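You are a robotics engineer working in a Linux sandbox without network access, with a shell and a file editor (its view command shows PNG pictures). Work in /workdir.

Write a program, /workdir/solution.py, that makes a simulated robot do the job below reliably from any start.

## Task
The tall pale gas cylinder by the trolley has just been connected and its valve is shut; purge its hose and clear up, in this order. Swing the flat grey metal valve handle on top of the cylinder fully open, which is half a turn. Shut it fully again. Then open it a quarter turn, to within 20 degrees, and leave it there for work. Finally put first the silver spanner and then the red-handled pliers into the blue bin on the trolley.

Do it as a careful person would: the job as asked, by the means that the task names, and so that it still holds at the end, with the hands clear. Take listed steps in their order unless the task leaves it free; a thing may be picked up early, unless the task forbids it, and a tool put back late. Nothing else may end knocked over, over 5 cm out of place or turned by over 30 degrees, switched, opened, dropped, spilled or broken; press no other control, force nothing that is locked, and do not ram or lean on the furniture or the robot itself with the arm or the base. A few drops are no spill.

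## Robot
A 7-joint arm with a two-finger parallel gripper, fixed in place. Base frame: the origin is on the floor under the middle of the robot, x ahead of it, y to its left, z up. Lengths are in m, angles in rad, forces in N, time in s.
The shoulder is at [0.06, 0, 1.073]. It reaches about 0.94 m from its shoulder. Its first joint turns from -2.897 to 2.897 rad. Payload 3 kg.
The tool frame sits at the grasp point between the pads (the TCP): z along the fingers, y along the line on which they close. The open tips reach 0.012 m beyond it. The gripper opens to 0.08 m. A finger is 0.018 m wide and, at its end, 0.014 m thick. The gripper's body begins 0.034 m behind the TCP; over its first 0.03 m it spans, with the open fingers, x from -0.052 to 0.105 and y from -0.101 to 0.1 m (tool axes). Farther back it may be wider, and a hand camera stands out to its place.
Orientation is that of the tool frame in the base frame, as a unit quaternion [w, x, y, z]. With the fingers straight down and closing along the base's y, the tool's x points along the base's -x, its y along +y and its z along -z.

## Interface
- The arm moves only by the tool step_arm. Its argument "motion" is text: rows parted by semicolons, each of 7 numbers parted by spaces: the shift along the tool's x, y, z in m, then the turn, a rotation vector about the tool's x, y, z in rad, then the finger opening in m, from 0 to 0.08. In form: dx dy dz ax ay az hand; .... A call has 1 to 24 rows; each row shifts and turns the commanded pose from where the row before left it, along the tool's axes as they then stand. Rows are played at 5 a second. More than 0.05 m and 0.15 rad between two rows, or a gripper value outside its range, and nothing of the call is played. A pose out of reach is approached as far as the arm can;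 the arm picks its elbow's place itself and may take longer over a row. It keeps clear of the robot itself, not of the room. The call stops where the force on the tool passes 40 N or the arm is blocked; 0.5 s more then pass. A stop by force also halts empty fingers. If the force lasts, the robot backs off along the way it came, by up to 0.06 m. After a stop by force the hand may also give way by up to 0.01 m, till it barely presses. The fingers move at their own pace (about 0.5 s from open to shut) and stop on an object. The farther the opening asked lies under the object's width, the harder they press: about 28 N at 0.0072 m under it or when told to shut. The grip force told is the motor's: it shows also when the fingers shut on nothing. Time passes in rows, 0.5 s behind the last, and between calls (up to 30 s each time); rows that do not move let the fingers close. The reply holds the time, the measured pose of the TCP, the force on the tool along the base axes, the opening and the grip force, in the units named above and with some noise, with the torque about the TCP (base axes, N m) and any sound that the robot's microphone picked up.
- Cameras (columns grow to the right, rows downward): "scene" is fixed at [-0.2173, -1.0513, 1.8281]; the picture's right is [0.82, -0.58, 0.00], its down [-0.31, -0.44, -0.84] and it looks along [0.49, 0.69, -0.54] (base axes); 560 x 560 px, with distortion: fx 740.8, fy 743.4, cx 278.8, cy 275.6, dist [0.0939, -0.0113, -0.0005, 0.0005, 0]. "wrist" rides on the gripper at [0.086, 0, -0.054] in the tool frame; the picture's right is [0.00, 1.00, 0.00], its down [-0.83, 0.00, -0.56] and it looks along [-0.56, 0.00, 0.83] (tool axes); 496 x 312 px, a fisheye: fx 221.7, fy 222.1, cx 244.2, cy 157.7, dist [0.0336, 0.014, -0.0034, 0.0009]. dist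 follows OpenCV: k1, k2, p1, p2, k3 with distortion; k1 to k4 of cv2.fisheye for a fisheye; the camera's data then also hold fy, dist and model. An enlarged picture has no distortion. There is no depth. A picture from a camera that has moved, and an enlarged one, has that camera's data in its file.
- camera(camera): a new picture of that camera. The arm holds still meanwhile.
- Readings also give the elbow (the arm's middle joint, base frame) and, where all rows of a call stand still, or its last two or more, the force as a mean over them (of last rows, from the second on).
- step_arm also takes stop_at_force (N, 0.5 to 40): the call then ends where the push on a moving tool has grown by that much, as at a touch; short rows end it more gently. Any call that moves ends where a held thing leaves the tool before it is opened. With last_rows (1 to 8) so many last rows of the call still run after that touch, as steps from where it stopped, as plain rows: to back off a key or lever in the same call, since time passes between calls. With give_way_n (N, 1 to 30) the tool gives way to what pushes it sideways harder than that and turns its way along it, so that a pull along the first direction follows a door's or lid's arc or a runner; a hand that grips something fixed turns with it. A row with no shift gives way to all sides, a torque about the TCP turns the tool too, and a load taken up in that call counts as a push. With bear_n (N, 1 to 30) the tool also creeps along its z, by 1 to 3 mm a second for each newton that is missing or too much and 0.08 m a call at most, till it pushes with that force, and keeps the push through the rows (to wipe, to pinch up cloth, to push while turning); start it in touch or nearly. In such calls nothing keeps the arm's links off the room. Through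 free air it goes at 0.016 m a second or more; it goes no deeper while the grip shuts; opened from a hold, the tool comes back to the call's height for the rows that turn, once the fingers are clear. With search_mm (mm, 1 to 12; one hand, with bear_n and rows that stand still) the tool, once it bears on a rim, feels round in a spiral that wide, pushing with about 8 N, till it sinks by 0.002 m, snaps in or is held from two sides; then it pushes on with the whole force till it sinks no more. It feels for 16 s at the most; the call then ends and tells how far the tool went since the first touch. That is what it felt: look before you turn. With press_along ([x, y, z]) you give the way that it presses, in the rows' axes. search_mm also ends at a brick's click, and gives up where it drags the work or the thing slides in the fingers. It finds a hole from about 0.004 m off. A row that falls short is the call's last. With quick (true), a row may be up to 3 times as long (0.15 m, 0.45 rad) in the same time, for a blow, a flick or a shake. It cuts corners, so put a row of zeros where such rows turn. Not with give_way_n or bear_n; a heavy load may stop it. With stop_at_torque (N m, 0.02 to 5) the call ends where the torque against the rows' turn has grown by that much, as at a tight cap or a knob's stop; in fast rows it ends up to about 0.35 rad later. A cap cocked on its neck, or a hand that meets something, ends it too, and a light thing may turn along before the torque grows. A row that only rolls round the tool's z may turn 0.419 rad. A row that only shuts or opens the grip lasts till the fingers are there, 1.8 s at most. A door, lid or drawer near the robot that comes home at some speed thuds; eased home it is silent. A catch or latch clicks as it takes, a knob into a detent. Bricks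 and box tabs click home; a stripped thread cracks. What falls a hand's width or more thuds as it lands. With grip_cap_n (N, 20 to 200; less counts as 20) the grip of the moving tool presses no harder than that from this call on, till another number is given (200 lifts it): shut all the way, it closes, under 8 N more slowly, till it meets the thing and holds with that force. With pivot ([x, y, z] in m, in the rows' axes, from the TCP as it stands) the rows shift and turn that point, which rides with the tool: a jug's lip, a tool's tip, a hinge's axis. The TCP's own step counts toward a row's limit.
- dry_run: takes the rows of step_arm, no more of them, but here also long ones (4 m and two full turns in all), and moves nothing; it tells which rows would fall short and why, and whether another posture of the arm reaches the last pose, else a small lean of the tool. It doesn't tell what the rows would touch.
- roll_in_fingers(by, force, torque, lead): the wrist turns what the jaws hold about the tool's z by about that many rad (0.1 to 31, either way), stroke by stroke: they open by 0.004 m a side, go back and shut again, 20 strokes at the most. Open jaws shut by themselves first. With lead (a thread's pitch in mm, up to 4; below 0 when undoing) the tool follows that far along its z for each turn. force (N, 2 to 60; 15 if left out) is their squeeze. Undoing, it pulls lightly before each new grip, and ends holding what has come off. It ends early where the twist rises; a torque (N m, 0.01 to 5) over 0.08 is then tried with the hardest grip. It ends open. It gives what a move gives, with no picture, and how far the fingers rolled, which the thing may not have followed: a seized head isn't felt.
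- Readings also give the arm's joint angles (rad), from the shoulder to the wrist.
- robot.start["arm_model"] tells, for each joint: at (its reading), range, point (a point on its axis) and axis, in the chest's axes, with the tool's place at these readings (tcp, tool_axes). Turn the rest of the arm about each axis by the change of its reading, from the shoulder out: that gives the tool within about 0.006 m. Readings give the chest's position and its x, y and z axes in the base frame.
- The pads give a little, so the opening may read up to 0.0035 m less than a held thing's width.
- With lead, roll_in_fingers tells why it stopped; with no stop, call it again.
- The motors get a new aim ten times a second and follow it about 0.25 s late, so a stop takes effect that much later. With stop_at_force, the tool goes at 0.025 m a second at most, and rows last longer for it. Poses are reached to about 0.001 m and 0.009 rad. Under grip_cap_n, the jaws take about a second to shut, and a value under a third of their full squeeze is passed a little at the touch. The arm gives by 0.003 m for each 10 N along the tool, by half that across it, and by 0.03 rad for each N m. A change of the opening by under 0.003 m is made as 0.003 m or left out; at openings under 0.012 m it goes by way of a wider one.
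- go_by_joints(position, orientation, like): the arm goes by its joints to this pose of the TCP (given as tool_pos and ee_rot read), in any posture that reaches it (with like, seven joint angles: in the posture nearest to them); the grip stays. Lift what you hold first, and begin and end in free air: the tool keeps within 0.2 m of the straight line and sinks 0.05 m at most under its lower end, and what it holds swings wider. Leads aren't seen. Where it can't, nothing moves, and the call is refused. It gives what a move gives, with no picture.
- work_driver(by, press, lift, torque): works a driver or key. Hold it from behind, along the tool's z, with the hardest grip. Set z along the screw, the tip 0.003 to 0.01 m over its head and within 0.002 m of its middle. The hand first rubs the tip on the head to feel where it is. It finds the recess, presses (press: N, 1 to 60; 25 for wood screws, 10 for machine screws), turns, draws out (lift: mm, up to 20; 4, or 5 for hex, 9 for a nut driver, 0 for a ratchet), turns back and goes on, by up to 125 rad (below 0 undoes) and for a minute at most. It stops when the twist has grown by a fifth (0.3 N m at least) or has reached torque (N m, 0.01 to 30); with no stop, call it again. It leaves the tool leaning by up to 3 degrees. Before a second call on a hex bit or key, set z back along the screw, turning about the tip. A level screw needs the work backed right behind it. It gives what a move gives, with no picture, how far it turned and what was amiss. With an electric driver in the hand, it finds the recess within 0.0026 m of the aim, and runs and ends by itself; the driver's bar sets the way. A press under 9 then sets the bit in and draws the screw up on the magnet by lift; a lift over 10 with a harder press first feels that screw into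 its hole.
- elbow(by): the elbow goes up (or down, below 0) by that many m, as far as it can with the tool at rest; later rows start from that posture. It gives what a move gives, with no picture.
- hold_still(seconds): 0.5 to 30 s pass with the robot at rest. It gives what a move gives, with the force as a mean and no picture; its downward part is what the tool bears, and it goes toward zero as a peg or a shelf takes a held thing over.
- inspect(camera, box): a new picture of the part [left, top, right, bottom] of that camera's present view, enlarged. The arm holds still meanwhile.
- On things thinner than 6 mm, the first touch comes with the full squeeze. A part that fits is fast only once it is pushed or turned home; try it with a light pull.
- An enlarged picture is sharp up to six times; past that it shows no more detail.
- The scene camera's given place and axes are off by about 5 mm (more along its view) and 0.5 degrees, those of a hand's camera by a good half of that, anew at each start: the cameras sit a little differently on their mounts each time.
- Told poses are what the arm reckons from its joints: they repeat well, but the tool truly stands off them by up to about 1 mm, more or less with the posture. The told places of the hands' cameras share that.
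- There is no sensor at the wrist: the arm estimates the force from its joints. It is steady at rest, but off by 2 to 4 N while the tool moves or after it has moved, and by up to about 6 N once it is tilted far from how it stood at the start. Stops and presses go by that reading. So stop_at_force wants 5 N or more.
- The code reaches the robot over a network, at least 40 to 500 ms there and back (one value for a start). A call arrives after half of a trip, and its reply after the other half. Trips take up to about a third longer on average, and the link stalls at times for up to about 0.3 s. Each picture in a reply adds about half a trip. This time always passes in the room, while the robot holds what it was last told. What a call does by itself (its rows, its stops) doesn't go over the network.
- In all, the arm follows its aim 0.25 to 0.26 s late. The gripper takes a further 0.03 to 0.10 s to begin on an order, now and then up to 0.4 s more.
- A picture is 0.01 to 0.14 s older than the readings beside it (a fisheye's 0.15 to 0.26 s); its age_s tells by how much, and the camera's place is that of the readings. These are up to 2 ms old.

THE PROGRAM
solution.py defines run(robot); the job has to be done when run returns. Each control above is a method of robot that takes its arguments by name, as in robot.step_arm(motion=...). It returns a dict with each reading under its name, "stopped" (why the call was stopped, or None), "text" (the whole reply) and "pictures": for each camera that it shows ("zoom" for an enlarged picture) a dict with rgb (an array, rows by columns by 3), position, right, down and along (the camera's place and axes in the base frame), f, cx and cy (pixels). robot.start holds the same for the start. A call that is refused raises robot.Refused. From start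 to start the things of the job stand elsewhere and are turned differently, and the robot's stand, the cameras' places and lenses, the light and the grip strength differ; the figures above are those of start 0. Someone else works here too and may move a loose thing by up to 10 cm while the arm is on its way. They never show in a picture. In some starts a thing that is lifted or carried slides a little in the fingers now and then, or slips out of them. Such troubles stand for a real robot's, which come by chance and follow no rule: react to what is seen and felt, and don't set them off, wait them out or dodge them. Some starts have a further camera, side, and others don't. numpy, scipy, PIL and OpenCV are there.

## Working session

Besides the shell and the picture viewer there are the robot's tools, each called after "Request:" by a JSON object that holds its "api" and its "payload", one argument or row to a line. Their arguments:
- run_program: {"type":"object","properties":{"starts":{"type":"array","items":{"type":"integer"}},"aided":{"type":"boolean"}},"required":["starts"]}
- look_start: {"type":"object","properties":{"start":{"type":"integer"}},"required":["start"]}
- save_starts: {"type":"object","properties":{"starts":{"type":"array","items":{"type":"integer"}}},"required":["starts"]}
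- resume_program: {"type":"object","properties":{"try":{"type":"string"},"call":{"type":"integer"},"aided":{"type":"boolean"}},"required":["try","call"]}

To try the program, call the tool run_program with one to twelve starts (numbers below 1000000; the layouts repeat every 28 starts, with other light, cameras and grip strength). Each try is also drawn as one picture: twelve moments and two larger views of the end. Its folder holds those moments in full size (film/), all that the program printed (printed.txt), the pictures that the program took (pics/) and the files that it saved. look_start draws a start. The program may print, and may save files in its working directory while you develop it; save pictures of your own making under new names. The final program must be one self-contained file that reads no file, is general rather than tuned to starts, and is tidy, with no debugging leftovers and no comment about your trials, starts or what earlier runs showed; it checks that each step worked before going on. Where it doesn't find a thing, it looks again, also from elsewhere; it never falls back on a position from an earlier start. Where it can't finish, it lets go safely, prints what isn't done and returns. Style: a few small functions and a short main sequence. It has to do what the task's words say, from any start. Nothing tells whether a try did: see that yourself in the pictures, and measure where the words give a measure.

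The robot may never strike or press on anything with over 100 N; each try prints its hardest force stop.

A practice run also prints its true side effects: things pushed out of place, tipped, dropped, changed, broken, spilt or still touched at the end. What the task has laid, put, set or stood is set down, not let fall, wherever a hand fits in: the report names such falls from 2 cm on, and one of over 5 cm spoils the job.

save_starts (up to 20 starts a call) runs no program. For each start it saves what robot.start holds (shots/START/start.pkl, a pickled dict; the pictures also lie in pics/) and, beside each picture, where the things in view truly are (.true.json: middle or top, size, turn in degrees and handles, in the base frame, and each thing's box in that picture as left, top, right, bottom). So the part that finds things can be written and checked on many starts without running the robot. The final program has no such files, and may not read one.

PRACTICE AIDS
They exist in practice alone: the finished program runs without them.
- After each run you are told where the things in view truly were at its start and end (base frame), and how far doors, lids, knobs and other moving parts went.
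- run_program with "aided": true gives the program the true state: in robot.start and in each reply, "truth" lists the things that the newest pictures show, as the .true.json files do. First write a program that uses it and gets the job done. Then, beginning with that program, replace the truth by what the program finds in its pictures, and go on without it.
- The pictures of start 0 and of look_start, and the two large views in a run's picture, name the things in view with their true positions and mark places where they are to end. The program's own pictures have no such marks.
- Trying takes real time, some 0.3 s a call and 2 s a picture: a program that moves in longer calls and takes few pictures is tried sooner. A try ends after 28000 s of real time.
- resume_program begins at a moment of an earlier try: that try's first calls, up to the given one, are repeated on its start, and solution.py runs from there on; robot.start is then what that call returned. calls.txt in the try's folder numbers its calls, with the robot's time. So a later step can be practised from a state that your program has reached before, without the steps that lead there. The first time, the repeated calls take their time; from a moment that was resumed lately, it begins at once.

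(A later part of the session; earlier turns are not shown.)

```bash
cd /workdir && cat src/1_head.py src/2_vision.py
```

```text
"""Purge the gas cylinder's hose, then put the spanner and the pliers into the blue bin.

The valve wheel is too far off for a grip from above, so the hand takes it from the side and
turns it in short strokes, reading its angle from the spokes. The hand is wider than the bin,
so each tool is held near one end and propped inside it, foot on the floor and head against
the opposite wall, which leaves it no height to fall.
"""
from collections import namedtuple
from itertools import product

import cv2
import numpy as np
from scipy.ndimage import map_coordinates
from scipy.optimize import minimize
from scipy.spatial.transform import Rotation

UP = np.array([0.0, 0.0, 1.0])
SQUARE = np.array([(-1, -1, -1), (1, -1, -1), (1, 1, -1), (-1, 1, -1)])
DEG = np.pi / 180
OPEN = 0.08
BEARING_LIMITS = -125 * DEG, 82 * DEG    # farther left, the raised hand meets the stand's mast

WHEEL_HEIGHT = 1.391
WHEEL_RING, WHEEL_TUBE, WHEEL_SPOKE = 0.0308, 0.005, 0.0032
STROKE, NUDGE = 30 * DEG, 6 * DEG
TROLLEY_HEIGHT = 0.849
TROLLEY_HALF = np.array([0.283, 0.375])
BIN_HALF = np.array([0.075, 0.1175, 0.0625])
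BIN_WALL, BIN_FRONT_HEIGHT = 0.003, 0.07
PROP_SLOPE = 44 * DEG
CARRY_HEIGHT, TURNING_HEIGHT = 0.19, 0.27
JAW_PLAY = 0.022
ATTEMPTS = 14
CLUTTER_HALF = np.array([0.034, 0.034, 0.034])

Pose = namedtuple("Pose", "at axes")
Box = namedtuple("Box", "at axes half")

# The robot's own column, its mast and the mast's head.
STAND = [Box(np.array(at), np.eye(3), np.array(half)) for at, half in (
    ((0.06, 0, 0.67), (0.09, 0.09, 0.5)), ((-0.174, 0.164, 1.15), (0.05, 0.05, 0.42)),
    ((-0.135, 0.165, 1.565), (0.085, 0.1, 0.06)))]


class Failed(Exception):
    """A step of the job can't be finished."""


def require(condition, complaint):
    if not condition:
        raise Failed(complaint)


# ---------------------------------------------------------------- geometry

def turn(axis, angle):
    x, y, z = axis
    cross = np.array([[0, -z, y], [z, 0, -x], [-y, x, 0]])
    return np.eye(3) + np.sin(angle) * cross + (1 - np.cos(angle)) * cross @ cross


def to_base(frame, points):
    return np.asarray(points) @ frame.axes.T + frame.at


def to_frame(frame, points):
    return (np.asarray(points) - frame.at) @ frame.axes


def compose(frame, pose):
    return Pose(to_base(frame, pose.at), frame.axes @ pose.axes)


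def inverted(pose):
    return Pose(-pose.at @ pose.axes, pose.axes.T)


def rotation_vector(matrix):
    return Rotation.from_matrix(matrix).as_rotvec()


def hand_axes(camera_side, pitch):
    """Fingers down with the camera toward a heading, then the fingers swung out toward it."""
    return turn(UP, camera_side) @ turn((0, 1, 0), -pitch) @ np.diag([1.0, -1.0, -1.0])


def facing(bearing):
    """A posture drawn in close, with the hand's camera looking out along the bearing."""
    return np.array([bearing, -0.29, 0, 0.6, 0, 1.7, -np.pi])


def overlooking(bearing):
    """A posture drawn in close, with the hand's camera looking down along the bearing."""
    return np.array([bearing, -0.29, 0, 1.04, 0, 2.39, 0])


def shifted(pose, by):
    return Pose(pose.at + by, pose.axes)


def close(pose, other, distance):
    """Whether two poses agree within a distance; a radian of turn counts as 0.1 m."""
    spin = rotation_vector(pose.axes.T @ other.axes)
    return np.linalg.norm([*(pose.at - other.at), *(0.1 * spin)]) < distance


def wrapped(angle, period=2 * np.pi):
    return (angle + period / 2) % period - period / 2


def heading(vector):
    return np.arctan2(vector[1], vector[0])


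def grid(low, high, spacing=0.02):
    """Points that fill a box."""
    return np.array(list(product(*(np.linspace(a, b, int(abs(b - a) / spacing) + 2)
                                   for a, b in zip(low, high)))))


def clearance(points, boxes, radius=0.0):
    """The least distance from balls round the points to the boxes; below 0 where they cut."""
    least = np.inf
    for box in boxes:
        beyond = np.abs(to_frame(box, points)) - box.half
        distance = np.linalg.norm(beyond.clip(min=0), axis=1) + beyond.max(axis=1).clip(max=0)
        least = min(least, (distance - radius).min())
    return least


# ---------------------------------------------------------------- outlines
# An outline is two rows of complex numbers: points in a plane and the normals there.

def line(*corners, spacing=0.002):
    parts = []
    for a, b in zip(corners, corners[1:]):
        points = np.linspace(a, b, int(abs(b - a) / spacing) + 1, endpoint=False)
        parts.append([points, np.full(len(points), 1j * (b - a) / abs(b - a))])
    return np.hstack(parts)


def arc(centre, radius, start, end):
    normals = np.exp(1j * np.arange(start * DEG, end * DEG, 0.001 / radius))
    return np.array([centre + radius * normals, normals])


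def mirrored(*parts):
    half = np.hstack(parts)
    return np.hstack([half, half.conj()])


def trolley_outline():
    corner = complex(*TROLLEY_HALF)
    return mirrored(line(corner.real, corner, -corner.conjugate(), -corner.real, spacing=0.01))


def spanner_outline():
    shank = line(-0.068 + 0.0063j, -0.02 + 0.0058j, 0.035 + 0.0064j, 0.058 + 0.0088j)
    ring = arc(-0.0768, 0.0102, 0, 180), arc(-0.0768, 0.0069, 0, 180)
    mouth = line(0.085 - 0.002j, 0.072 - 0.005j, 0.067 + 0.0005j, 0.069 + 0.008j, 0.082 + 0.011j,
                 spacing=0.001)
    return np.hstack([mirrored(shank, *ring), arc(0.0725 + 0.002j, 0.0147, 50, 340), mouth])


def pliers_outline():
    return mirrored(line(-0.084 + 0.015j, -0.045 + 0.015j, -0.01 + 0.01j, 0.014 + 0.0065j),
                    arc(-0.083 + 0.021j, 0.006, 90, 270),
                    line(-0.084 + 0.027j, -0.045 + 0.028j, -0.01 + 0.0255j, 0.014 + 0.0235j,
                         0.036 + 0.011j, 0.04 + 0.0125j, 0.075 + 0.0125j, 0.09 + 0.006j, 0.09))


def bar_edges(middle, radius, slant):
    """Both edges of a round bar as a slanting view casts them on the bar's own plane."""
    points, normals = middle
    reach = radius * np.hypot(1, (normals * np.conj(slant)).real) * normals
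    return np.hstack([[points + reach, normals], [points - reach, normals]])


def ring_outline(slant):
    return bar_edges(arc(0, WHEEL_RING, 0, 360), WHEEL_TUBE, slant)


def spokes_outline():
    middles = [line(0.010 * way, 0.024 * way, spacing=0.001) for way in (1, 1j, -1, -1j)]
    return bar_edges(np.hstack(middles), WHEEL_SPOKE, 0)


# A hold is a place along the tool, from its middle, and the tool's width there; the first one
# serves for the bin. Slots are the tool's places along the bin, the best one first.
Tool = namedtuple("Tool", "name outline red half holds slots")
SPANNER = Tool("spanner", spanner_outline(), False, np.array([0.087, 0.015, 0.004]),
               [(-0.052, 0.012), (-0.026, 0.012), (0.0, 0.0125), (0.024, 0.0135)],
               [-0.058, -0.025])
PLIERS = Tool("pliers", pliers_outline(), True, np.array([0.088, 0.028, 0.008]),
              [(-0.053, 0.0545), (-0.025, 0.053), (0.0, 0.049), (0.054, 0.024)],
              [0.033, -0.045])


# ---------------------------------------------------------------- pictures

def project(picture, points):
    """The pixels at which points of the base frame appear."""
    offset = np.asarray(points) - picture["position"]
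    x, y, z = (offset @ np.asarray(picture[axis]) for axis in ("right", "down", "along"))
    k = picture.get("dist", np.zeros(4))
    aside = np.hypot(x, y) + 1e-9
    if picture.get("model") == "fisheye":
        r = np.arctan2(aside, z).clip(max=1.5)
        r = r * (1 + k[0] * r**2 + k[1] * r**4 + k[2] * r**6 + k[3] * r**8)
    else:
        r = aside / np.maximum(z, 1e-3)
        r = r * (1 + k[0] * r.clip(max=2)**2 + k[1] * r.clip(max=2)**4)
    return np.stack([picture["cx"] + picture["f"] * r * x / aside,
                     picture["cy"] + picture.get("fy", picture["f"]) * r * y / aside], axis=-1)


def grown(mask, pixels):
    disc = cv2.getStructuringElement(cv2.MORPH_ELLIPSE, (2 * int(pixels) + 1,) * 2)
    return cv2.dilate(mask.astype(np.uint8), disc) > 0


def climb(score, start, steps):
    """The nearest maximum of a function, as (value, arguments)."""
    simplex = np.vstack([np.zeros(len(steps)), np.eye(len(steps))])
    best = minimize(lambda x: -score(*(start + x * steps)), simplex[0], method="Nelder-Mead",
                    options={"initial_simplex": simplex, "xatol": 0.02, "fatol": 1e-4})
    return -best.fun, start + best.x * steps


class Plan:
    """A picture redrawn to scale on a plane. Spots on it are complex numbers, in metres."""

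    def __init__(self, picture, centre, reach, step, axes=np.eye(3)):
        self.frame, self.step = Pose(np.asarray(centre, float), axes), step
        self.middle = int(reach / step)
        self.eye = to_frame(self.frame, picture["position"])
        x, y = np.meshgrid(*[np.arange(-self.middle, self.middle + 1) * step] * 2)
        self.spots = x + 1j * y
        self.points = to_base(self.frame, np.dstack([x, y, 0 * x]))
        pixels = project(picture, self.points).astype(np.float32)
        clear = picture.get("clear", np.ones(picture["rgb"].shape[:2], np.uint8))
        self.seen = cv2.remap(clear, pixels, None, cv2.INTER_NEAREST) > 0
        self.rgb = cv2.remap(picture["rgb"].astype(np.float32), pixels, None, cv2.INTER_LINEAR)
        red, green, blue = cv2.blur(self.rgb, (3, 3)).transpose(2, 0, 1) + 5
        self.tint = np.log(2 * blue / (red + green))
        grey = self.tint[self.seen & (np.abs(self.tint) < 0.25)]
        self.blue = self.seen & (self.tint > 0.17 + (np.median(grey) if grey.size else 0))
        self.red = red > 1.7 * np.maximum(green, blue)
        self.edges = self._edges() * ~grown(~self.seen, 4)

    def _edges(self):
        """Edge strength from 0 to 1, with twice the edge normal's angle as its phase."""
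        smooth = cv2.GaussianBlur(np.log(self.rgb + 20), (0, 0), 1.0)
        down, right = np.gradient(smooth, axis=(0, 1))
        doubled = ((right + 1j * down) ** 2).mean(axis=2)
        return doubled / (np.abs(doubled) + 0.03 * np.sqrt(np.abs(doubled)) + 1e-4)

    def covered(self, faces):
        """The part of the plan that the camera sees in line with these flat faces."""
        rays = to_frame(self.frame, faces) - self.eye
        hits = self.eye - rays * self.eye[2] / np.minimum(rays[..., 2:], -1e-2)
        mask = np.zeros(self.spots.shape, np.uint8)
        for corners in np.round(16 * (hits[..., :2] / self.step + self.middle)).astype(np.int32):
            cv2.fillConvexPoly(mask, corners, 1, shift=4)
        return mask > 0

    def within(self, box, margin=0.0):
        return (np.abs(to_frame(box, self.points)) < box.half + margin)[..., :2].all(axis=2)

    def slant(self, spot):
        return (spot - complex(*self.eye[:2])) / self.eye[2]

    def pose(self, spot, angle):
        return compose(self.frame, Pose([spot.real, spot.imag, 0], turn(UP, angle)))

    def score(self, outline, spot, angle):
        points, normals = outline * np.exp(1j * angle)
        cells = (spot + points) / self.step + self.middle * (1 + 1j)
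        edges = map_coordinates(self.edges, [cells.imag, cells.real], order=1)
        return (edges * normals.conj() ** 2).real.mean()

    def score_map(self, outline, angle):
        points, normals = outline * np.exp(1j * angle)
        half = int(np.abs(points).max() / self.step) + 1
        cells = np.round(points / self.step) + half * (1 + 1j)
        stencil = np.zeros((2 * half + 1, 2 * half + 1, 1), np.complex64)
        np.add.at(stencil, (cells.imag.astype(int), cells.real.astype(int), 0), normals ** 2)
        edges = np.pad(self.edges, half).astype(np.complex64)[..., None]
        return cv2.matchTemplate(edges.view(np.float32), stencil.view(np.float32),
                                 cv2.TM_CCORR) / len(points)

    def match(self, outline, angles, where=True):
        """The best fit of an outline with its middle in the given region, as (score, pose)."""
        peaks = []
        for angle in angles:
            scores = self.score_map(outline, angle) * where
            spot = self.spots.flat[scores.argmax()]
            peaks.append((scores.max(), spot.real, spot.imag, angle))
        fits = [climb(lambda x, y, angle: self.score(outline, x + 1j * y, angle),
                      peak[1:], [self.step, self.step, DEG]) for peak in sorted(peaks)[-6:]]
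        score, (x, y, angle) = max(fits, key=lambda fit: fit[0])
        return score, self.pose(x + 1j * y, angle)


# ---------------------------------------------------------------- things in pictures

def wheel_candidates(picture, centre, count=3):
    plan = Plan(picture, centre, 0.4, 0.0025)
    scores = plan.score_map(ring_outline(plan.slant(0)), 0)
    for _ in range(count):
        spot = plan.spots.flat[scores.argmax()]
        scores[np.abs(plan.spots - spot) < 0.03] = 0
        yield plan.pose(spot, 0).at


def fit_wheel(picture, near):
    """The wheel close to a point and level with it, as (score, centre)."""
    plan = Plan(picture, near, 0.075, 0.0008)
    ring = ring_outline(plan.slant(0))
    spot = plan.spots.flat[plan.score_map(ring, 0).argmax()]
    score, (x, y, _) = climb(lambda x, y, size: plan.score(ring * [[size], [1]], x + 1j * y, 0),
                             [spot.real, spot.imag, 1.0], [0.001, 0.001, 0.02])
    return score, plan.pose(x + 1j * y, 0).at


def fit_spokes(picture, centre):
    """The direction of the wheel's spokes seen from above, as (score, angle)."""
    plan = Plan(picture, centre, 0.04, 0.0005)
    score, pose = plan.match(spokes_outline(), np.arange(0, 90, 3) * DEG, np.abs(plan.spots) < 0.008)
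    return score, heading(pose.axes[:, 0])


def bin_faces():
    """The bin's floor and walls in its own frame; the low front wall is toward -y."""
    floor = BIN_HALF * SQUARE
    heights = BIN_FRONT_HEIGHT, *[2 * BIN_HALF[2]] * 3
    return np.array([floor] + [[a, b, b + height * UP, a + height * UP]
                               for a, b, height in zip(floor, np.roll(floor, -1, axis=0), heights)])


def fit_bin(picture, near, reach, known_angle=None):
    """The blue bin within reach of a point, as (score, box); a known pose wins in doubt."""
    plan = Plan(picture, [*near[:2], TROLLEY_HEIGHT + BIN_HALF[2]], reach + 0.2, 0.005)
    bulk = cv2.blur(plan.blue * 1.0, (31, 31)) - cv2.blur(plan.blue * 1.0, (91, 91))
    spot = plan.spots.flat[np.where(np.abs(plan.spots) < reach, bulk, -1).argmax()]
    plan, faces = Plan(picture, plan.pose(spot, 0).at, 0.24, 0.0015), bin_faces()
    telling = plan.blue | (plan.seen & ~grown(plan.red, 2))

    def agreement(x, y, angle):
        covered = plan.covered(to_base(plan.pose(x + 1j * y, angle), faces)) & telling
        score = np.count_nonzero(covered & plan.blue) / (np.count_nonzero(covered | plan.blue) + 1)
        if known_angle is None:
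            return score
        return score - 0.6 * abs(spot + x + 1j * y) - 0.15 * abs(wrapped(angle - known_angle))

    fits = [climb(agreement, [0, 0, angle * DEG], [0.02, 0.02, 0.2]) for angle in range(0, 360, 30)]
    score, (x, y, angle) = max(fits, key=lambda fit: fit[0])
    return score, Box(*plan.pose(x + 1j * y, angle), BIN_HALF)


def fit_trolley(picture, bin_box):
    """The trolley's top under the bin, as (score, box)."""
    plan = Plan(picture, [*bin_box.at[:2], TROLLEY_HEIGHT], 0.85, 0.005)
    score, pose = plan.match(trolley_outline(), np.arange(0, 180, 1.5) * DEG,
                             np.abs(plan.spots) < 0.38)
    return score, Box(pose.at - 0.1 * UP, pose.axes, np.append(TROLLEY_HALF, 0.1))


def fit_tool(plan, tool, where):
    """The tool lying in the plan's plane, either side up, as (score, pose)."""
    if tool.red:
        where = where & grown(plan.red, 0.015 / plan.step)
    else:
        plan.edges *= ~grown(plan.red, 0.004 / plan.step)
    score, pose = plan.match(tool.outline, np.arange(0, 360, 4) * DEG, where)
    ends = heading(pose.axes[:, 0] @ plan.frame.axes) + np.array([-2, 0, 2, 178, 180, 182]) * DEG
    return max((plan.match(outline, ends, where) for outline in (tool.outline, tool.outline.conj())),
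               key=lambda fit: fit[0])


def shows_in_bin(picture, bin_box, tool):
    """Whether the bin's inside has red in it or, for a bright tool, small pale patches."""
    plan, faces = Plan(picture, bin_box.at, 0.22, 0.001), to_base(bin_box, bin_faces())
    mouth = plan.covered(faces[:1] + 2 * BIN_HALF[2] * UP) & ~plan.covered(faces[1:2])
    inside = ~grown(~(mouth & plan.covered(faces) & plan.seen), 8)
    if tool.red:
        return np.count_nonzero(inside & plan.red) > 200
    paler = cv2.morphologyEx(plan.tint, cv2.MORPH_BLACKHAT, np.ones((21, 21)))
    return np.count_nonzero(inside & (paler > np.maximum(0.3, plan.tint + 0.1))) > 30


def find_clutter(picture, top, bin_box):
    """Boxes round the bulky things beside the bin: dark like shadows, but with sharp edges."""
    plan = Plan(picture, [*top.at[:2], TROLLEY_HEIGHT + 0.01], 0.5, 0.004)
    free = plan.covered(to_base(top, [-SQUARE * (top.half - [0.02, 0.02, 0])]))
    free &= plan.seen & ~grown(plan.covered(to_base(bin_box, bin_faces())), 2)
    light = plan.rgb.mean(axis=2)
    dark = free & (plan.blue | (light < 0.62 * np.median(light[free])))
    bulky = cv2.blur(1.0 * dark, (9, 9)) > 0.7
    sharp = cv2.blur(free * np.abs(plan.edges), (15, 15)) > 0.45
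    middles = cv2.connectedComponentsWithStats(grown(bulky & sharp, 3).astype(np.uint8))[3][1:]
    return [Box(plan.points[round(row), round(column)] + (CLUTTER_HALF[2] - 0.01) * UP,
                top.axes, CLUTTER_HALF) for column, row in middles]
```

```bash
cd /workdir && cat src/3_arm.py src/4_valve.py
```

```text
# ---------------------------------------------------------------- the arm

class Chain:
    """The arm's kinematics, from the model that the robot gives."""

    def __init__(self, start):
        model = start["arm_model"]
        chest = Pose(np.array(start["chest position"]), np.array(start["chest axes"]).T)
        self.zero, (self.low, self.high) = np.array(model["at"]), np.array(model["range"]).T
        self.points = to_base(chest, model["point"])
        self.axes = [chest.axes @ axis / np.linalg.norm(axis) for axis in model["axis"]]
        self.tool = Pose(to_base(chest, model["tcp"]), chest.axes @ np.array(model["tool_axes"]).T)
        self.shoulder = self.points[1]

    def bearing(self, point):
        return heading(point - self.shoulder)

    def forward(self, joints):
        """The tool's pose, a point on each joint and each joint's axis."""
        link, points, axes = Pose(np.zeros(3), np.eye(3)), [], []
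        for point, axis, angle in zip(self.points, self.axes, joints - self.zero):
            points.append(to_base(link, point))
            axes.append(link.axes @ axis)
            swing = turn(axes[-1], angle)
            link = Pose(points[-1] + swing @ (link.at - points[-1]), swing @ link.axes)
        return compose(link, self.tool), np.array(points), np.array(axes)

    def inverse(self, pose, joints):
        """The joint angles closest to the given ones that reach the pose, or None."""
        joints = np.clip(joints, self.low, self.high)
        for _ in range(30):
            tool, points, axes = self.forward(joints)
            error = np.append(pose.at - tool.at, 0.3 * rotation_vector(pose.axes @ tool.axes.T))
            if np.linalg.norm(error) < 3e-4:
                return joints
            rates = np.hstack([np.cross(axes, tool.at - points), 0.3 * axes])
            for _ in range(2):
                step = rates @ np.linalg.solve(rates.T @ rates + 1e-4 * np.eye(6), error)
                rates[np.where(step > 0, joints >= self.high, joints <= self.low)] = 0
            joints = np.clip(joints + step * min(1, 0.3 / np.abs(step).max()), self.low, self.high)
        return None

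    def from_above(self, pose):
        """Joint angles with the elbow up for a pose whose fingers point down, or None."""
        bearing, middle = self.bearing(pose.at), (self.low[6] + self.high[6]) / 2
        roll = middle + wrapped(bearing - heading(-pose.axes[:, 0]) - middle)
        return self.inverse(pose, [bearing, 0.2, 0, 1.9, 0, 1.05, roll])


def hand_points(opening):
    """Points that fill the hand with its camera, and the fingers, in the tool frame."""
    finger = grid((-0.009, opening / 2, -0.03), (0.009, opening / 2 + 0.016, 0.012))
    return np.vstack([grid((-0.02, -0.101, -0.11), (0.02, 0.101, -0.034)),
                      grid((-0.052, -0.017, -0.084), (-0.029, 0.017, -0.047)),
                      grid((0.02, -0.012, -0.085), (0.108, 0.012, -0.052)),
                      finger, finger * [1, -1, 1]])


def without_hand(picture, hand, width, shut):
    """The picture with a mask of what the palm, the fingers and a held tool's end leave clear."""
    palm = grid((-0.02, -0.1, -0.06), (0.02, 0.1, -0.033))
    finger = np.vstack([grid((-0.01, 0, 0), (0.01, 0.015, 0.013)),
                        grid((-0.011, 0, -0.034), (0.011, 0.028, -0.02))]) + [0, width / 2, 0]
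    held = [grid((-0.14, -0.012, -0.004), (0.04, 0.012, 0.008))] if shut else []
    clear = np.ones(picture["rgb"].shape[:2], np.uint8)
    for part in [palm, finger, finger * [1, -1, 1]] + held:
        pixels = project(picture, to_base(hand, part)).clip(-20000, 20000).astype(np.int32)
        cv2.fillConvexPoly(clear, cv2.convexHull(pixels), 0)
    return {**picture, "clear": clear}


class Arm:
    """The robot's controls in terms of poses. Moves tell whether they ran to their end."""

    def __init__(self, robot):
        self.robot, self.chain, self.opening = robot, Chain(robot.start), OPEN
        self._read(robot.start)
        self.first_pose = self.pose

    def _read(self, reply):
        axes = Rotation.from_quat(np.roll(reply["ee_rot"], -1)).as_matrix()
        self.pose = Pose(np.array(reply["tool_pos"]), axes)
        self.joints, self.width = np.array(reply["joint angles"]), reply["grip_width"]
        return not reply.get("stopped")

    def _play(self, rows, **options):
        texts = [" ".join(f"{value:.5f}" for value in (*row, self.opening)) for row in rows]
        return all(self._read(self.robot.step_arm(motion="; ".join(texts[i:i + 24]), **options))
                   for i in range(0, len(texts), 24))

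    def move(self, *poses, step=0.025, **options):
        rows, here = [], self.pose
        for pose in poses:
            shift, spin = pose.at - here.at, rotation_vector(here.axes.T @ pose.axes)
            count = int(max(np.linalg.norm(shift), 0.3 * np.linalg.norm(spin)) / step) + 1
            for i in range(count):
                axes = here.axes @ Rotation.from_rotvec(spin * i / count).as_matrix()
                rows.append(np.append(shift @ axes, spin) / count)
            here = pose
        return self._play(rows, **options)

    def edge(self, pose):
        """Go slowly to a pose and stop if something is in the way."""
        return self.move(pose, step=0.005, stop_at_force=11)

    def touch(self, pose):
        """Creep toward a pose and stop at the first contact."""
        return self.move(pose, step=0.0015, stop_at_force=7)

    def grip(self, opening, **options):
        self.opening = min(opening, OPEN)
        return self._play(np.zeros((5, 6)), **options)

    def go(self, joints, halvings=1):
        """Take up a posture, in two halves if the robot refuses the whole way."""
        pose = self.chain.forward(joints)[0]
        quaternion = np.roll(Rotation.from_matrix(pose.axes).as_quat(), 1)
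        try:
            return self._read(self.robot.go_by_joints(
                position=pose.at.tolist(), orientation=quaternion.tolist(), like=joints.tolist()))
        except self.robot.Refused:
            halves = (self.joints + joints) / 2, joints
            return halvings > 0 and all(self.go(half, halvings - 1) for half in halves)

    def look_wide(self):
        self._read(self.robot.hold_still(seconds=0.5))
        return self.robot.camera(camera="wrist")["pictures"]["wrist"]

    def look(self, point, radius):
        """The hand camera's enlarged picture of a level disc round a point."""
        rim = [point + radius * turn(UP, angle)[:, 0] for angle in np.arange(12) * 30 * DEG]
        first = self.robot.start["pictures"]["wrist"]
        pixels = project(first, to_base(self.first_pose, to_frame(self.pose, rim)))
        size = np.array(first["rgb"].shape[1::-1])
        low = np.clip(pixels.min(axis=0), 0, size - 40)
        box = np.append(low, np.clip(pixels.max(axis=0), low + 40, size)).astype(int)
        self._read(self.robot.hold_still(seconds=0.5))
        picture = self.robot.inspect(camera="wrist", box=box.tolist())["pictures"]["zoom"]
        return without_hand(picture, self.pose, self.width, shut=not self.opening)


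# ---------------------------------------------------------------- the valve

def find_wheel(arm, bearing):
    """Look round from the given bearing for the valve's wheel and return its centre."""
    for aside in (-80, -120, -40, 0, 40, 80, 120):
        toward = np.clip(bearing + aside * DEG, *BEARING_LIMITS)
        if arm.go(facing(toward)):
            ahead = arm.chain.shoulder + 0.7 * turn(UP, toward)[:, 0]
            ahead[2] = WHEEL_HEIGHT
            for near in wheel_candidates(arm.look(ahead, 0.4), ahead):
                score, centre = fit_wheel(arm.look(near, 0.11), near)
                if score > 0.35:
                    return centre
    raise Failed("the valve's wheel is nowhere to be seen")


class Valve:
    """The wheel, gripped across its rim from the side. Its angle counts from shut, anticlockwise."""

    def __init__(self, arm, centre):
        self.arm, self.centre, self.angle, self.spokes = arm, centre, 0.0, None
        self.bearing = arm.chain.bearing(centre)
        self.tilt = min(np.arange(5, 46, 5) * DEG, key=self._effort)
        require(self._effort(self.tilt) < np.inf, "the valve is out of reach")

    def _grip_pose(self, swing=0.0, back=0.0, tilt=None):
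        axes = hand_axes(self.bearing + swing, np.pi / 2 - (tilt or self.tilt))
        palm_gap = WHEEL_RING * np.cos(tilt or self.tilt) - 0.024
        return Pose(self.centre - (palm_gap + back) * axes[:, 2], axes)

    def _posture(self, back=0.0, tilt=None):
        stretched = [self.bearing, 0.5, 0, 1.2, 0, 0.3, -np.pi]
        return self.arm.chain.inverse(self._grip_pose(0, back, tilt), stretched)

    def _effort(self, tilt):
        """How far the joints have to go for a generous half stroke with the hand so tilted."""
        middle = self._posture(tilt=tilt)
        if middle is None:
            return np.inf
        end = self.arm.chain.inverse(self._grip_pose(0.6 * STROKE, -0.003, tilt), middle)
        return np.inf if end is None else np.linalg.norm(end - middle)

    def _read_spokes(self):
        for _ in range(3):
            score, spokes = fit_spokes(self.arm.look(self.centre, 0.05), self.centre)
            if score > 0.35:
                return spokes
        raise Failed("the wheel's spokes can't be made out")

    def approach(self):
        arm, ready = self.arm, self._posture(back=0.16)
        require(ready is not None and arm.go(ready), "the arm finds no way to the valve")
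        for back in (0.13, 0.06):
            arm.move(self._grip_pose(back=back))
            score, self.centre = fit_wheel(arm.look(self.centre, 0.07), self.centre)
            require(score > 0.3, "the wheel isn't where it seemed to be")
        self.spokes = self._read_spokes()
        if not arm.move(self._grip_pose(), step=0.002, stop_at_force=12):
            short = np.linalg.norm(self._grip_pose().at - arm.pose.at)
            require(short < 0.008, "the fingers don't get round the wheel")
            self.centre = self.centre - (short + 0.004) * arm.pose.axes[:, 2]

    def leave(self):
        self.arm.move(self._grip_pose())
        self.arm.move(self._grip_pose(back=0.16))
        self.arm.go(facing(self.bearing))

    def stroke(self, by):
        """Grip, swing the hand round the stem and let go. Returns how far the wheel followed."""
        arm = self.arm
        arm.move(self._grip_pose(-by / 2))
        before = arm.pose
        arm.grip(0.0, give_way_n=5)
        require(abs(arm.width - 2 * (WHEEL_RING + WHEEL_TUBE)) < 0.008,
                "the fingers have no hold on the wheel")
        self.centre = self.centre + to_frame(before, arm.pose.at)[1] * before.axes[:, 1]
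        arm.move(self._grip_pose(by / 2), step=0.015)
        arm.grip(OPEN)
        spokes = self._read_spokes()
        followed = by / 2 + wrapped(spokes - self.spokes - by / 2, np.pi / 2)
        self.angle, self.spokes = self.angle + followed, spokes
        return followed

    def turn_to(self, angle):
        for _ in range(12):
            left = angle - self.angle
            if abs(left) < 4 * DEG:
                return
            self.stroke(left / np.ceil(abs(left) / STROKE))
        raise Failed(f"the valve stays {self.angle / DEG:.0f} degrees open")

    def turn_to_stop(self, angle):
        """Turn nearly to the given end, then nudge on until the wheel no longer follows."""
        way = np.sign(angle - self.angle)
        self.turn_to(angle - way * NUDGE)
        for _ in range(8):
            nudge = way * max(NUDGE, way * (angle - self.angle) + NUDGE / 3)
            if self.stroke(nudge) / nudge < 0.5 and abs(self.angle - angle) < 3 * DEG:
                return
        raise Failed(f"the valve has no stop at {self.angle / DEG:.0f} degrees")


def purge_hose(arm, bench):
    valve = Valve(arm, find_wheel(arm, bench.bearing))
    valve.approach()
    valve.turn_to_stop(np.pi)
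    valve.turn_to_stop(0.0)
    valve.turn_to(np.pi / 2)
    valve.leave()
```

```bash
cd /workdir && cat src/5_bench.py src/6_tools.py src/7_main.py
```

```text
# ---------------------------------------------------------------- the trolley

class Bench:
    """What the hand's camera has last seen of the trolley and the things on it."""

    def __init__(self, arm):
        self.arm, self.clutter, self.lying, self.blocked = arm, [], {}, []
        for next_bearing in (40, 0, 80, -40, -80, -120, 0):
            picture = arm.look_wide()
            bin_score, self.bin = fit_bin(picture, arm.pose.at, 0.7)
            top_score, self.top = fit_trolley(picture, self.bin)
            if bin_score > 0.7 and top_score > 0.25:
                self.bearing = np.clip(arm.chain.bearing(self.top.at), *BEARING_LIMITS)
                return
            arm.go(overlooking(next_bearing * DEG))
        raise Failed("the trolley with the blue bin is nowhere to be seen")

    def middle(self, lengthwise=0.0):
        return to_base(self.top, [0, lengthwise, self.top.half[2]])

    def views(self):
        """Look at the whole trolley, then at its parts from above: (picture, middle, reach)."""
        arm = self.arm
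        require(arm.go(overlooking(self.bearing)), "the arm can't be drawn in")
        picture = arm.look(self.middle(), 0.47)
        self.bin = fit_bin(picture, self.bin.at, 0.3)[1]
        self.top = fit_trolley(picture, self.bin)[1]
        self.clutter = find_clutter(picture, self.top, self.bin)
        yield picture, self.middle(), 0.45
        for spot in (self.bin.at - BIN_HALF[2] * UP, self.middle(0.17), self.middle(-0.17)):
            axes = hand_axes(arm.chain.bearing(spot), 20 * DEG)
            above = Pose(spot + 0.44 * UP - 0.07 * axes[:, 0], axes)
            if self.travel(above):
                yield arm.look(spot, 0.3), spot, 0.28

    def locate(self, tool, others, handled):
        """Find a tool and those still to come; tells whether it is in the bin, not beside it."""
        self.lying = {}
        for view in self.views():
            if handled:
                picture = self.arm.look(self.bin.at, 0.17)
                if self.see_bin(picture) and shows_in_bin(picture, self.bin, tool):
                    return True
            for each in [tool] + others:
                if each.name not in self.lying and self.see_tool(each, *view, least=0.25):
                    self.inspect(each)
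            if tool.name in self.lying:
                return False
        raise Failed(f"the {tool.name} can't be found")

    def see_bin(self, picture):
        score, box = fit_bin(picture, self.bin.at, 0.2, heading(self.bin.axes[:, 0]))
        if score > 0.6:
            self.bin = box
        return score > 0.6

    def see_tool(self, tool, picture, near, reach, least):
        """Look for a tool that lies on the trolley within reach of a point."""
        plan = Plan(picture, [*near[:2], TROLLEY_HEIGHT + tool.half[2]], reach + 0.1,
                    step=0.0007 + reach / 350)
        brink = plan.within(self.top, 0.012) & ~plan.within(self.top, -0.012) & (reach > 0.2)
        plan.edges *= plan.within(self.top, 0.05) & ~grown(plan.blue, 3) & ~brink
        score, pose = fit_tool(plan, tool, plan.within(self.top) & (np.abs(plan.spots) < reach))
        self.lying.pop(tool.name, None)
        if score > least:
            self.lying[tool.name] = Box(*pose, tool.half)
        return score > least

    def inspect(self, tool):
        """Look closely where the tool was last seen; tells whether it is still about there."""
        near = self.lying[tool.name].at
        return self.see_tool(tool, self.arm.look(near, 0.12), near, 0.03, least=0.35)

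    def walls(self):
        """Whatever may stand just beyond the trolley's short ends, and the robot's own stand."""
        beyond, half = self.top.half[1] + 0.11, np.array([0.35, 0.1, 2.0])
        return [Box(self.middle(way * beyond), self.top.axes, half) for way in (-1, 1)] + STAND

    def obstacles(self, tool):
        others = [box for name, box in self.lying.items() if name != tool.name]
        return [self.bin] + self.clutter + others

    def travel(self, pose):
        """Go to a pose over the trolley, turning the hand above its middle, where there is room."""
        arm, chain = self.arm, self.arm.chain
        over_middle = Pose(self.middle() + TURNING_HEIGHT * UP, hand_axes(self.bearing + np.pi, 0))
        hub, goal = chain.from_above(over_middle), chain.from_above(pose)
        if hub is None or posture_cost(self, goal) == np.inf:
            return False
        stations = np.append(hub[:6], arm.joints[6]), np.append(hub[:6], goal[6]), goal
        return all(arm.go(joints) for joints in stations)

    def shun(self, pose):
        """Note that the hand didn't get to this pose, so that the next plan is another one."""
        self.blocked.append(pose)
        return False


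# ---------------------------------------------------------------- planning

Grasp = namedtuple("Grasp", "hold width camera_side lean")
Place = namedtuple("Place", "wall slot")


def grasp_pose(grasp, lying):
    """The hand on a lying tool, leaning over the short end, its tips just clear of the top."""
    side, lean = grasp.camera_side, grasp.lean
    axes = hand_axes(heading(-side * lying.axes[:, 0]), -side * lean)
    tips = 0.012 * np.cos(lean) + 0.009 * abs(np.sin(lean)) + 0.001
    return Pose(to_base(lying, [grasp.hold, 0, tips - lying.half[2]]), axes)


def propped_pose(tool, bin_box, place):
    """The tool across the bin, its long end down at the foot of one wall (1 or -1)."""
    axes = turn(UP, heading(place.wall * bin_box.axes[:, 0])) @ turn((0, 1, 0), PROP_SLOPE)
    inside = BIN_HALF - BIN_WALL - 0.7 * tool.half[2] - [0.003, 0, 0.001]
    foot = to_base(bin_box, [place.wall * inside[0], place.slot, -inside[2]])
    return Pose(foot - tool.half[0] * axes[:, 0], axes)


def release_pose(grasp, tool, bin_box, place):
    """The hand on the propped tool, and by how much that has to be raised to clear the rim."""
    pose = compose(propped_pose(tool, bin_box, place),
                   grasp_pose(grasp, Box(np.zeros(3), np.eye(3), tool.half)))
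    points = to_frame(bin_box, to_base(pose, hand_points(0)))
    over_rim = (np.abs(points) > BIN_HALF - [0.003, 0.02, 0])[:, :2].any(axis=1)
    raised = max(0.0, BIN_HALF[2] + 0.005 - points[over_rim, 2].min())
    return shifted(pose, raised * UP), raised


def crowding(gap, wanted):
    return (max(0.0, wanted - gap) / wanted) ** 2


def posture_cost(bench, joints):
    """How near a posture is to the joints' limits, and the wrist and hand to the walls."""
    if joints is None:
        return np.inf
    chain, walls = bench.arm.chain, bench.walls()
    hand, links, axes = chain.forward(joints)
    wrist = [links[5], links[5] + 0.08 * axes[5], *to_base(hand, [-0.14 * UP, -0.22 * UP])]
    gap = min(clearance(to_base(hand, hand_points(0)), walls), clearance(wrist, walls, 0.055))
    play = np.minimum(joints - chain.low, chain.high - joints).min()
    elbow_ahead = joints[1] + 0.9
    if gap < 0:
        return np.inf
    return crowding(gap, 0.03) + 0.4 * crowding(play, 0.3) + crowding(elbow_ahead, 0.6)


def reach_cost(bench, pose):
    postures = [bench.arm.chain.from_above(shifted(pose, up * UP)) for up in (0, CARRY_HEIGHT)]
    failures = sum(close(pose, other, 0.02) for other in bench.blocked)
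    return max(posture_cost(bench, joints) for joints in postures) + 0.7 * failures


def pick_cost(bench, tool, grasp, lying):
    pose = grasp_pose(grasp, lying)
    gap = clearance(to_base(pose, hand_points(grasp.width + JAW_PLAY)), bench.obstacles(tool))
    return reach_cost(bench, pose) + 1.5 * crowding(gap, 0.02)


def best_place(bench, tool, grasp):
    """Where in the bin to stand the tool's foot, as (cost, place)."""
    def cost(place):
        pose, raised = release_pose(grasp, tool, bench.bin, place)
        return reach_cost(bench, pose) + 30 * raised + 0.6 * tool.slots.index(place.slot)
    places = [Place(wall, slot) for wall in (-1, 1) for slot in tool.slots]
    return min((cost(place), place) for place in places)


def best_end_grasp(bench, tool, lying):
    """The grasp by which the tool is best picked up and propped in the bin, as (cost, grasp)."""
    stances = (1, 20), (1, 12), (1, 0), (-1, 32), (-1, 22)
    grasps = [Grasp(*tool.holds[0], side, lean * DEG) for side, lean in stances]
    return min((pick_cost(bench, tool, grasp, lying) + best_place(bench, tool, grasp)[0]
                + 0.1 * (grasp.camera_side < 0), grasp) for grasp in grasps)


def best_free_grasp(bench, tool, lying):
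    """The grasp with the most room, anywhere along the tool, as (cost, grasp)."""
    grasps = [Grasp(*hold, side, lean * DEG)
              for hold, side, lean in product(tool.holds, (1, -1), (0, 10, -10, 20, -20))]
    return min((pick_cost(bench, tool, grasp, lying) + abs(grasp.hold) + 0.1 * abs(grasp.lean),
                grasp) for grasp in grasps)


def best_free_spot(bench, tool, grasp):
    """Where to lay a tool down so that it can be taken by its end."""
    reach = np.append(TROLLEY_HALF - 0.11, 0)
    spots = to_base(bench.top, grid(-reach, reach, 0.05)[::2] + (bench.top.half + tool.half) * UP)
    things = bench.obstacles(tool) + bench.walls()
    roomy = sorted(spots, key=lambda spot: -clearance([spot], things))[:6]

    def cost(box):
        gap = clearance(to_base(box, grid(-tool.half, tool.half)), things)
        return (crowding(gap, 0.03) + pick_cost(bench, tool, grasp, box)
                + best_end_grasp(bench, tool, box)[0])
    return min((Box(spot, turn(UP, angle * DEG), tool.half)
                for spot in roomy for angle in range(0, 360, 45)), key=cost)


# ---------------------------------------------------------------- the tools

def holding(arm, grasp):
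    return not arm.opening and abs(arm.width - grasp.width) < 0.003 + 0.3 * grasp.width


def rise(arm, height=CARRY_HEIGHT):
    """Lift the hand straight up to that height over the trolley."""
    lift = max(0.0, TROLLEY_HEIGHT + height - arm.pose.at[2])
    arm.move(shifted(arm.pose, lift * UP), step=0.015)


def pick_up(bench, tool, grasp):
    """Take the tool, watching it on the way down; tells whether the hand has come up with it."""
    arm = bench.arm
    pose = grasp_pose(grasp, bench.lying[tool.name])
    arm.grip(grasp.width + JAW_PLAY)
    if not bench.travel(shifted(pose, CARRY_HEIGHT * UP)):
        return bench.shun(pose)
    for height in (0.13, 0.05):
        if not arm.edge(shifted(pose, height * UP)):
            return bench.shun(pose)
        if not bench.inspect(tool):
            return False
        planned, pose = pose, grasp_pose(grasp, bench.lying[tool.name])
        if not close(pose, planned, 0.025):
            return False
    del bench.lying[tool.name]
    if arm.edge(shifted(pose, 0.035 * UP)):
        arm.touch(shifted(pose, -0.004 * UP))
    if not close(arm.pose, shifted(pose, -0.002 * UP), 0.005):
        return bench.shun(pose)
    arm.move(shifted(arm.pose, 0.0015 * UP))
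    arm.grip(0.0)
    if holding(arm, grasp):
        rise(arm)
        arm.grip(0.0)
    return holding(arm, grasp)


def lay_down(bench, tool, grasp):
    """Lay the held tool where there is room to take it by its end."""
    arm = bench.arm
    for _ in range(4):
        pose = grasp_pose(grasp, best_free_spot(bench, tool, grasp))
        if bench.travel(shifted(pose, CARRY_HEIGHT * UP)) and arm.edge(shifted(pose, 0.03 * UP)):
            arm.touch(pose)
        arm.grip(0.0)
        if close(arm.pose, pose, 0.03) or not holding(arm, grasp):
            return
        bench.shun(pose)
        rise(arm)
    raise Failed(f"there is no room to lay the {tool.name} down")


def lower_into_bin(bench, tool, grasp, place):
    """Bring the held tool to its place, watching the bin; tells whether it has got there."""
    arm, pose = bench.arm, release_pose(grasp, tool, bench.bin, place)[0]
    off_wall = -0.025 * place.wall * bench.bin.axes[:, 0]
    if not bench.travel(shifted(pose, off_wall + 0.16 * UP)):
        return bench.shun(pose)
    bench.see_bin(arm.look(bench.bin.at, 0.24))
    planned, pose = pose, release_pose(grasp, tool, bench.bin, place)[0]
    if not (close(pose, planned, 0.025) and holding(arm, grasp)):
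        return False
    if not arm.edge(shifted(pose, off_wall + 0.07 * UP)):
        return bench.shun(pose)
    bench.see_bin(arm.look(bench.bin.at, 0.24))
    if not close(pose, release_pose(grasp, tool, bench.bin, place)[0], 0.025):
        return False
    arm.touch(pose)
    return close(arm.pose, pose, 0.05) or bench.shun(pose)


def prop_in_bin(bench, tool, grasp):
    """Stand the held tool in the bin, at another place if the first is taken."""
    arm = bench.arm
    for _ in range(6):
        if lower_into_bin(bench, tool, grasp, best_place(bench, tool, grasp)[1]):
            return
        arm.grip(0.0)
        if not holding(arm, grasp):
            return
        rise(arm, TURNING_HEIGHT)
    raise Failed(f"there is no room for the {tool.name} in the bin")


def stow(bench, tool, others):
    """Put a tool into the bin, by way of a roomier spot if its end can't be got at."""
    arm, handled = bench.arm, False
    bench.lying, bench.blocked = {}, []
    for _ in range(ATTEMPTS):
        if tool.name not in bench.lying and bench.locate(tool, others, handled):
            return
        cost, grasp = best_end_grasp(bench, tool, bench.lying[tool.name])
        free_cost, free_grasp = best_free_grasp(bench, tool, bench.lying[tool.name])
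        grasp, set_down = (grasp, prop_in_bin) if cost < free_cost + 0.6 else (free_grasp, lay_down)
        if pick_up(bench, tool, grasp):
            handled = True
            set_down(bench, tool, grasp)
        if not arm.opening:
            arm.grip(arm.width + 0.014)
        rise(arm)
    raise Failed(f"the {tool.name} can't be got into the bin")


# ---------------------------------------------------------------- the job

def let_go(arm):
    """Set down what the hand carries, open it and draw it back."""
    if not arm.opening and arm.pose.at[2] < WHEEL_HEIGHT - 0.1:
        arm.edge(shifted(arm.pose, (TROLLEY_HEIGHT + 0.02 - arm.pose.at[2]) * UP))
    arm.grip(arm.width + 0.014)
    arm.edge(shifted(arm.pose, -0.1 * arm.pose.axes[:, 2]))


def run(robot):
    arm = Arm(robot)
    left = ["purging the hose", "putting the spanner away", "putting the pliers away"]
    try:
        bench = Bench(arm)
        purge_hose(arm, bench)
        left.pop(0)
        stow(bench, SPANNER, others=[PLIERS])
        left.pop(0)
        stow(bench, PLIERS, others=[])
        arm.go(overlooking(bench.bearing))
    except (Failed, robot.Refused) as reason:
        print(f"Not done: {', '.join(left)} ({reason}).")
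        let_go(arm)
```

```bash
cd /workdir && cat dev/dbg.py dev/t4.py dev/t3.py dev/t5.py dev/ed.py dev/lg.py dev/rp.py dev/p1.py
```

```text
np.set_printoptions(precision=3, suppress=True, linewidth=200)
def logged(owner, name, fmt):
    f = owner[name] if isinstance(owner, dict) else getattr(owner, name)
    def g(*a, **k):
        r = f(*a, **k); t = fmt(r, *a)
        if t is not None: print(name, t)
        return r
    if isinstance(owner, dict): owner[name] = g
    else: setattr(owner, name, g)
import sys, io, pickle
TRUTH = {}
class Spy:
    def __init__(s, r): s.r = r; s.n = 0; s.start = r.start; s.Refused = r.Refused; s.log = []
    def __getattr__(s, k):
        def f(**kw):
            s.n += 1
            try: r = getattr(s.r, k)(**kw)
            except s.r.Refused as e:
                print('!REFUSED', s.n, k, e); raise
            for t in r.get('truth', []): TRUTH[t['name']] = t
            s.log.append((s.n, k, {a: b for a, b in r.items() if a != 'pictures'}))
            if r.get('stopped'): print('stop' + '!' * ('as much as was' not in r['stopped']), s.n, str(r['stopped'])[:70], r['tool_pos'], r['wrist_force'])
            extra = {a: b for a, b in r.items() if 'sound' in a or 'heard' in a}
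            if extra: print('!', s.n, extra)
            return r
        return f
def tr(name):
    t = TRUTH.get(name)
    return '' if not t else 'true %s y%s t%s %s' % (t['centre'], t['yaw'], t['tilt'], t['foot_top_z'])
def ps(p): return '%s y%.0f' % (p.at, heading(p.axes[:, 0]) / DEG)
def gs(g): return '(%.3f %d %.0f)' % (g.hold, g.camera_side, g.lean / DEG)
logged(globals(), 'fit_tool', lambda r, plan, tool, *a: '#%d %s %.2f %s %s' % (SPY.n, tool.name, r[0], ps(r[1]), tr(tool.name)))
logged(globals(), 'fit_bin', lambda r, *a: '#%d %.2f %s %s' % (SPY.n, r[0], ps(r[1]), tr('parts bin')))
logged(globals(), 'find_clutter', lambda r, *a: [b.at for b in r])
logged(globals(), 'pick_up', lambda r, b, t, g: '! #%d %s %s %s w%.4f' % (SPY.n, t.name, gs(g), r, b.arm.width))
logged(globals(), 'lower_into_bin', lambda r, b, t, g, p: '! #%d %s %s z%.3f w%.4f' % (SPY.n, tuple(p), r, b.arm.pose.at[2], b.arm.width))
logged(globals(), 'lay_down', lambda r, b, t, g: '! #%d %s w%.4f' % (SPY.n, ps(b.arm.pose), b.arm.width))
logged(Bench, 'shun', lambda r, b, p: '! #%d at %s' % (SPY.n, b.arm.pose.at))
logged(globals(), 'shows_in_bin', lambda r, *a: '! #%d %s' % (SPY.n, r))
logged(globals(), 'fit_wheel', lambda r, *a: '%.2f %s' % r)
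logged(globals(), 'fit_spokes', lambda r, *a: '%.2f' % r[0])
logged(Valve, 'stroke', lambda r, v, by: '#%d %.0f %.1f %.1f' % (SPY.n, by/DEG, r/DEG, v.angle/DEG))
logged(globals(), 'purge_hose', lambda r, *a: '! #%d' % SPY.n)
def _dump(r, b, tool, picture, near, reach):
    if 0: pickle.dump((tool.name, picture, near, reach, tuple(b.top), dict(TRUTH)), open('see_%03d_%s.pkl' % (SPY.n, tool.name), 'wb'))
logged(Bench, 'see_tool', _dump)
_grip = Arm.grip
def grip(self, opening, **k):
    if self.opening == 0 and self.pose.at[2] < 1.2 and TRUTH:
        self.robot.camera(camera='wrist')
        t = max((TRUTH[n] for n in ('spanner', 'pliers') if n in TRUTH), key=lambda t: -np.linalg.norm(t['centre'] - self.pose.at))
        print('inhand #%d w%.4f z%.3f tilt %s rel %s foot %s' % (SPY.n, self.width, self.pose.at[2], t['tilt'], to_frame(self.pose, t['centre']), t['foot_top_z']))
    return _grip(self, opening, **k)
Arm.grip = grip
def debug(body):
    def run(robot):
        global SPY
        SPY = Spy(robot); out = sys.stdout; sys.stdout = buf = io.StringIO()
        try: body(SPY)
        finally:
            sys.stdout = out; open('log.txt', 'w').write(buf.getvalue()); pickle.dump(SPY.log, open('log.pkl', 'wb'))
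            print('; '.join(l for l in buf.getvalue().split('\n') if '!' in l or 'Not done' in l))
    return run
def resumed(robot):
    robot.start['pictures'] = robot.camera(camera='wrist')['pictures']
    arm = Arm(robot); arm.opening = 0.0 if robot.start['grasp_force'] > 5 else arm.width
    return arm
def state(arm, label, name='spanner'):
    arm.robot.camera(camera='wrist'); t = TRUTH[name]
    print('!', label, 'w%.4f z%.4f tilt %s rel %s f%s' % (arm.width, arm.pose.at[2], t['tilt'], to_frame(arm.pose, t['centre']), SPY.log[-2][2].get('grasp_force')), '\n')
run = debug(run)
@debug
def run(robot):
    arm = Arm(robot); bench = Bench(arm)
    try:
        for t, o in ((SPANNER, [PLIERS]), (PLIERS, [])): stow(bench, t, o)
    except Failed as e: print('Not done', e)
@debug
def run(robot):
    arm = resumed(robot); arm.grip(OPEN); arm.go(overlooking(-.3)); bench = Bench(arm)
    bench.locate(SPANNER, [PLIERS], False); ly = bench.lying['spanner']
    away = ly.axes[:, 1] * np.sign(ly.axes[:, 1] @ (ly.at - bench.lying['pliers'].at))
    pose = Pose(to_base(ly, [0.01, 0, 0.014]), hand_axes(heading(-away), 0))
    arm.grip(0.002); print('!', bench.travel(shifted(pose, .19*UP)))
    arm.edge(shifted(pose, .02*UP)); arm.touch(shifted(pose, -.006*UP)); state(arm, 'down')
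    arm.move(shifted(arm.pose, .07*away + .04*ly.axes[:, 0]), step=.005, bear_n=8); state(arm, 'dragged')
    rise(arm); arm.grip(OPEN)
    try: stow(bench, SPANNER, [PLIERS])
    except Failed as e: print('Not done', e)
ATTEMPTS = 3
def sub(f,a,b,n=1):
    p='/workdir/src/'+f; s=open(p).read(); assert s.count(a)>=1,(f,a); assert n!=1 or s.count(a)==1,(f,a,s.count(a)); open(p,'w').write(s.replace(a,b))
def between(f,a,b,new):
    p='/workdir/src/'+f; s=open(p).read(); i=s.index(a); j=s.index(b,i+1) if b else len(s); open(p,'w').write(s[:i]+new+s[j:])
from rp import *
import sol,pickle,re,time; from sol import *
np.set_printoptions(precision=3,suppress=True,linewidth=200)
def shots(run):
    L=pickle.load(open(f'/workdir/runs/{run}/log.pkl','rb'))
    P=iter([p for p in pics(run) if not p['name'].startswith('000')]); T={}
    for n,k,r in L:
        for t in r.get('truth',[]): T[t['name']]=t
        if 'tool_pos' in r:
            hand=Pose(np.array(r['tool_pos']),Rotation.from_quat(np.roll(r['ee_rot'],-1)).as_matrix()); w=r['grip_width']; shut=r['grasp_force']>5
        if k in('inspect','camera'):
            p=next(P)
            if k=='inspect': p=without_hand(p,hand,w,shut)
            yield n,p,hand,w,dict(T)
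import json,glob,cv2,numpy as np,sys
sys.path.insert(0,'/workdir/dev')
from mont import *
def pic(f):
    d=json.load(open(f[:-4]+'.json')); d['rgb']=cv2.imread(f)[...,::-1].copy(); d['name']=f.split('/')[-1][:-4]; d['position']=np.array(d['position']); return d
def pics(run): return [pic(f) for f in sorted(glob.glob(f'/workdir/runs/{run}/pics/*.png'))]
def sheet(P,cols,w=400,out='/workdir/dev/m.png'):
    save(out,montage([cv2.resize(p['rgb'],None,fx=w/max(p['rgb'].shape),fy=w/max(p['rgb'].shape),interpolation=cv2.INTER_AREA) for p in P],cols,[p['name'] for p in P]))
if __name__=='__main__':
    P=pics(sys.argv[1]); print([p['name'] for p in P])
    sheet(eval('P['+sys.argv[2]+']'),int(sys.argv[3]),int(sys.argv[4]) if len(sys.argv)>4 else 400)
from rp import *
from cam import room
import sol,time; from sol import *
np.set_printoptions(precision=2,suppress=True,linewidth=200)
class R: pass
def mk(s):
    r=R(); r.start=load(s); a=Arm(r); T=truth(s); B=Bench.__new__(Bench); B.arm=a
    def bx(n,half):
        A=turn(UP,T[n]['yaw']*DEG); c=np.array(T[n]['centre'])+(n=='pliers')*.01*A[:,1]; c[2]=.849+half[2]; return Box(c,A,half)
    B.bin=bx('parts bin',BIN_HALF); p=r.start['pictures']['wrist']; B.top=fit_trolley(p,B.bin)[1]; B.clutter=find_clutter(p,B.top,B.bin)
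    B.lying={t.name:bx(t.name,t.half) for t in (SPANNER,PLIERS)}
    Rr,o=room(s)
    W=[Box(Rr@np.array(c)+o,Rr,np.array(h)) for c,h in (((.751,-.194,1),(.5,.5,2)),((0,1.65,1),(2,.5,2)),((-.51,0,1),(.1,.6,2)))]
    return B,W
def real(B,W,t,g,ly):
    ch=B.arm.chain; pick=grasp_pose(g,ly); q=ch.from_above(pick); hand,links,axes=ch.forward(q)
    wrist = [links[5], links[5] + 0.08 * axes[5], *to_base(hand, [-0.14 * UP, -0.22 * UP])]
    H=to_base(pick,hand_points(g.width+.022))
    return '(%.3f %d %d) obst %.3f wall %.3f'%(g.hold,g.camera_side,round(g.lean/DEG),clearance(H,B.obstacles(t)),min(clearance(H,W),clearance(wrist,W,.055)))
if __name__=='__main__':
  for s in range(28):
    B,W=mk(s)
    for t in (SPANNER,PLIERS):
        ly=B.lying[t.name]; c,g=best_end_grasp(B,t,ly)
        if c>.29:
            t0=time.time(); c2,g2=best_free_grasp(B,t,ly); c3,b=best_free_spot(B,t,g2)
            print(s,len(B.clutter),t.name[:2],'%.2f'%c,real(B,W,t,g,ly),'| %.2f'%c2,real(B,W,t,g2,ly),'| %.2f'%c3,'%.1fs'%(time.time()-t0))
        del B.lying[t.name]
```

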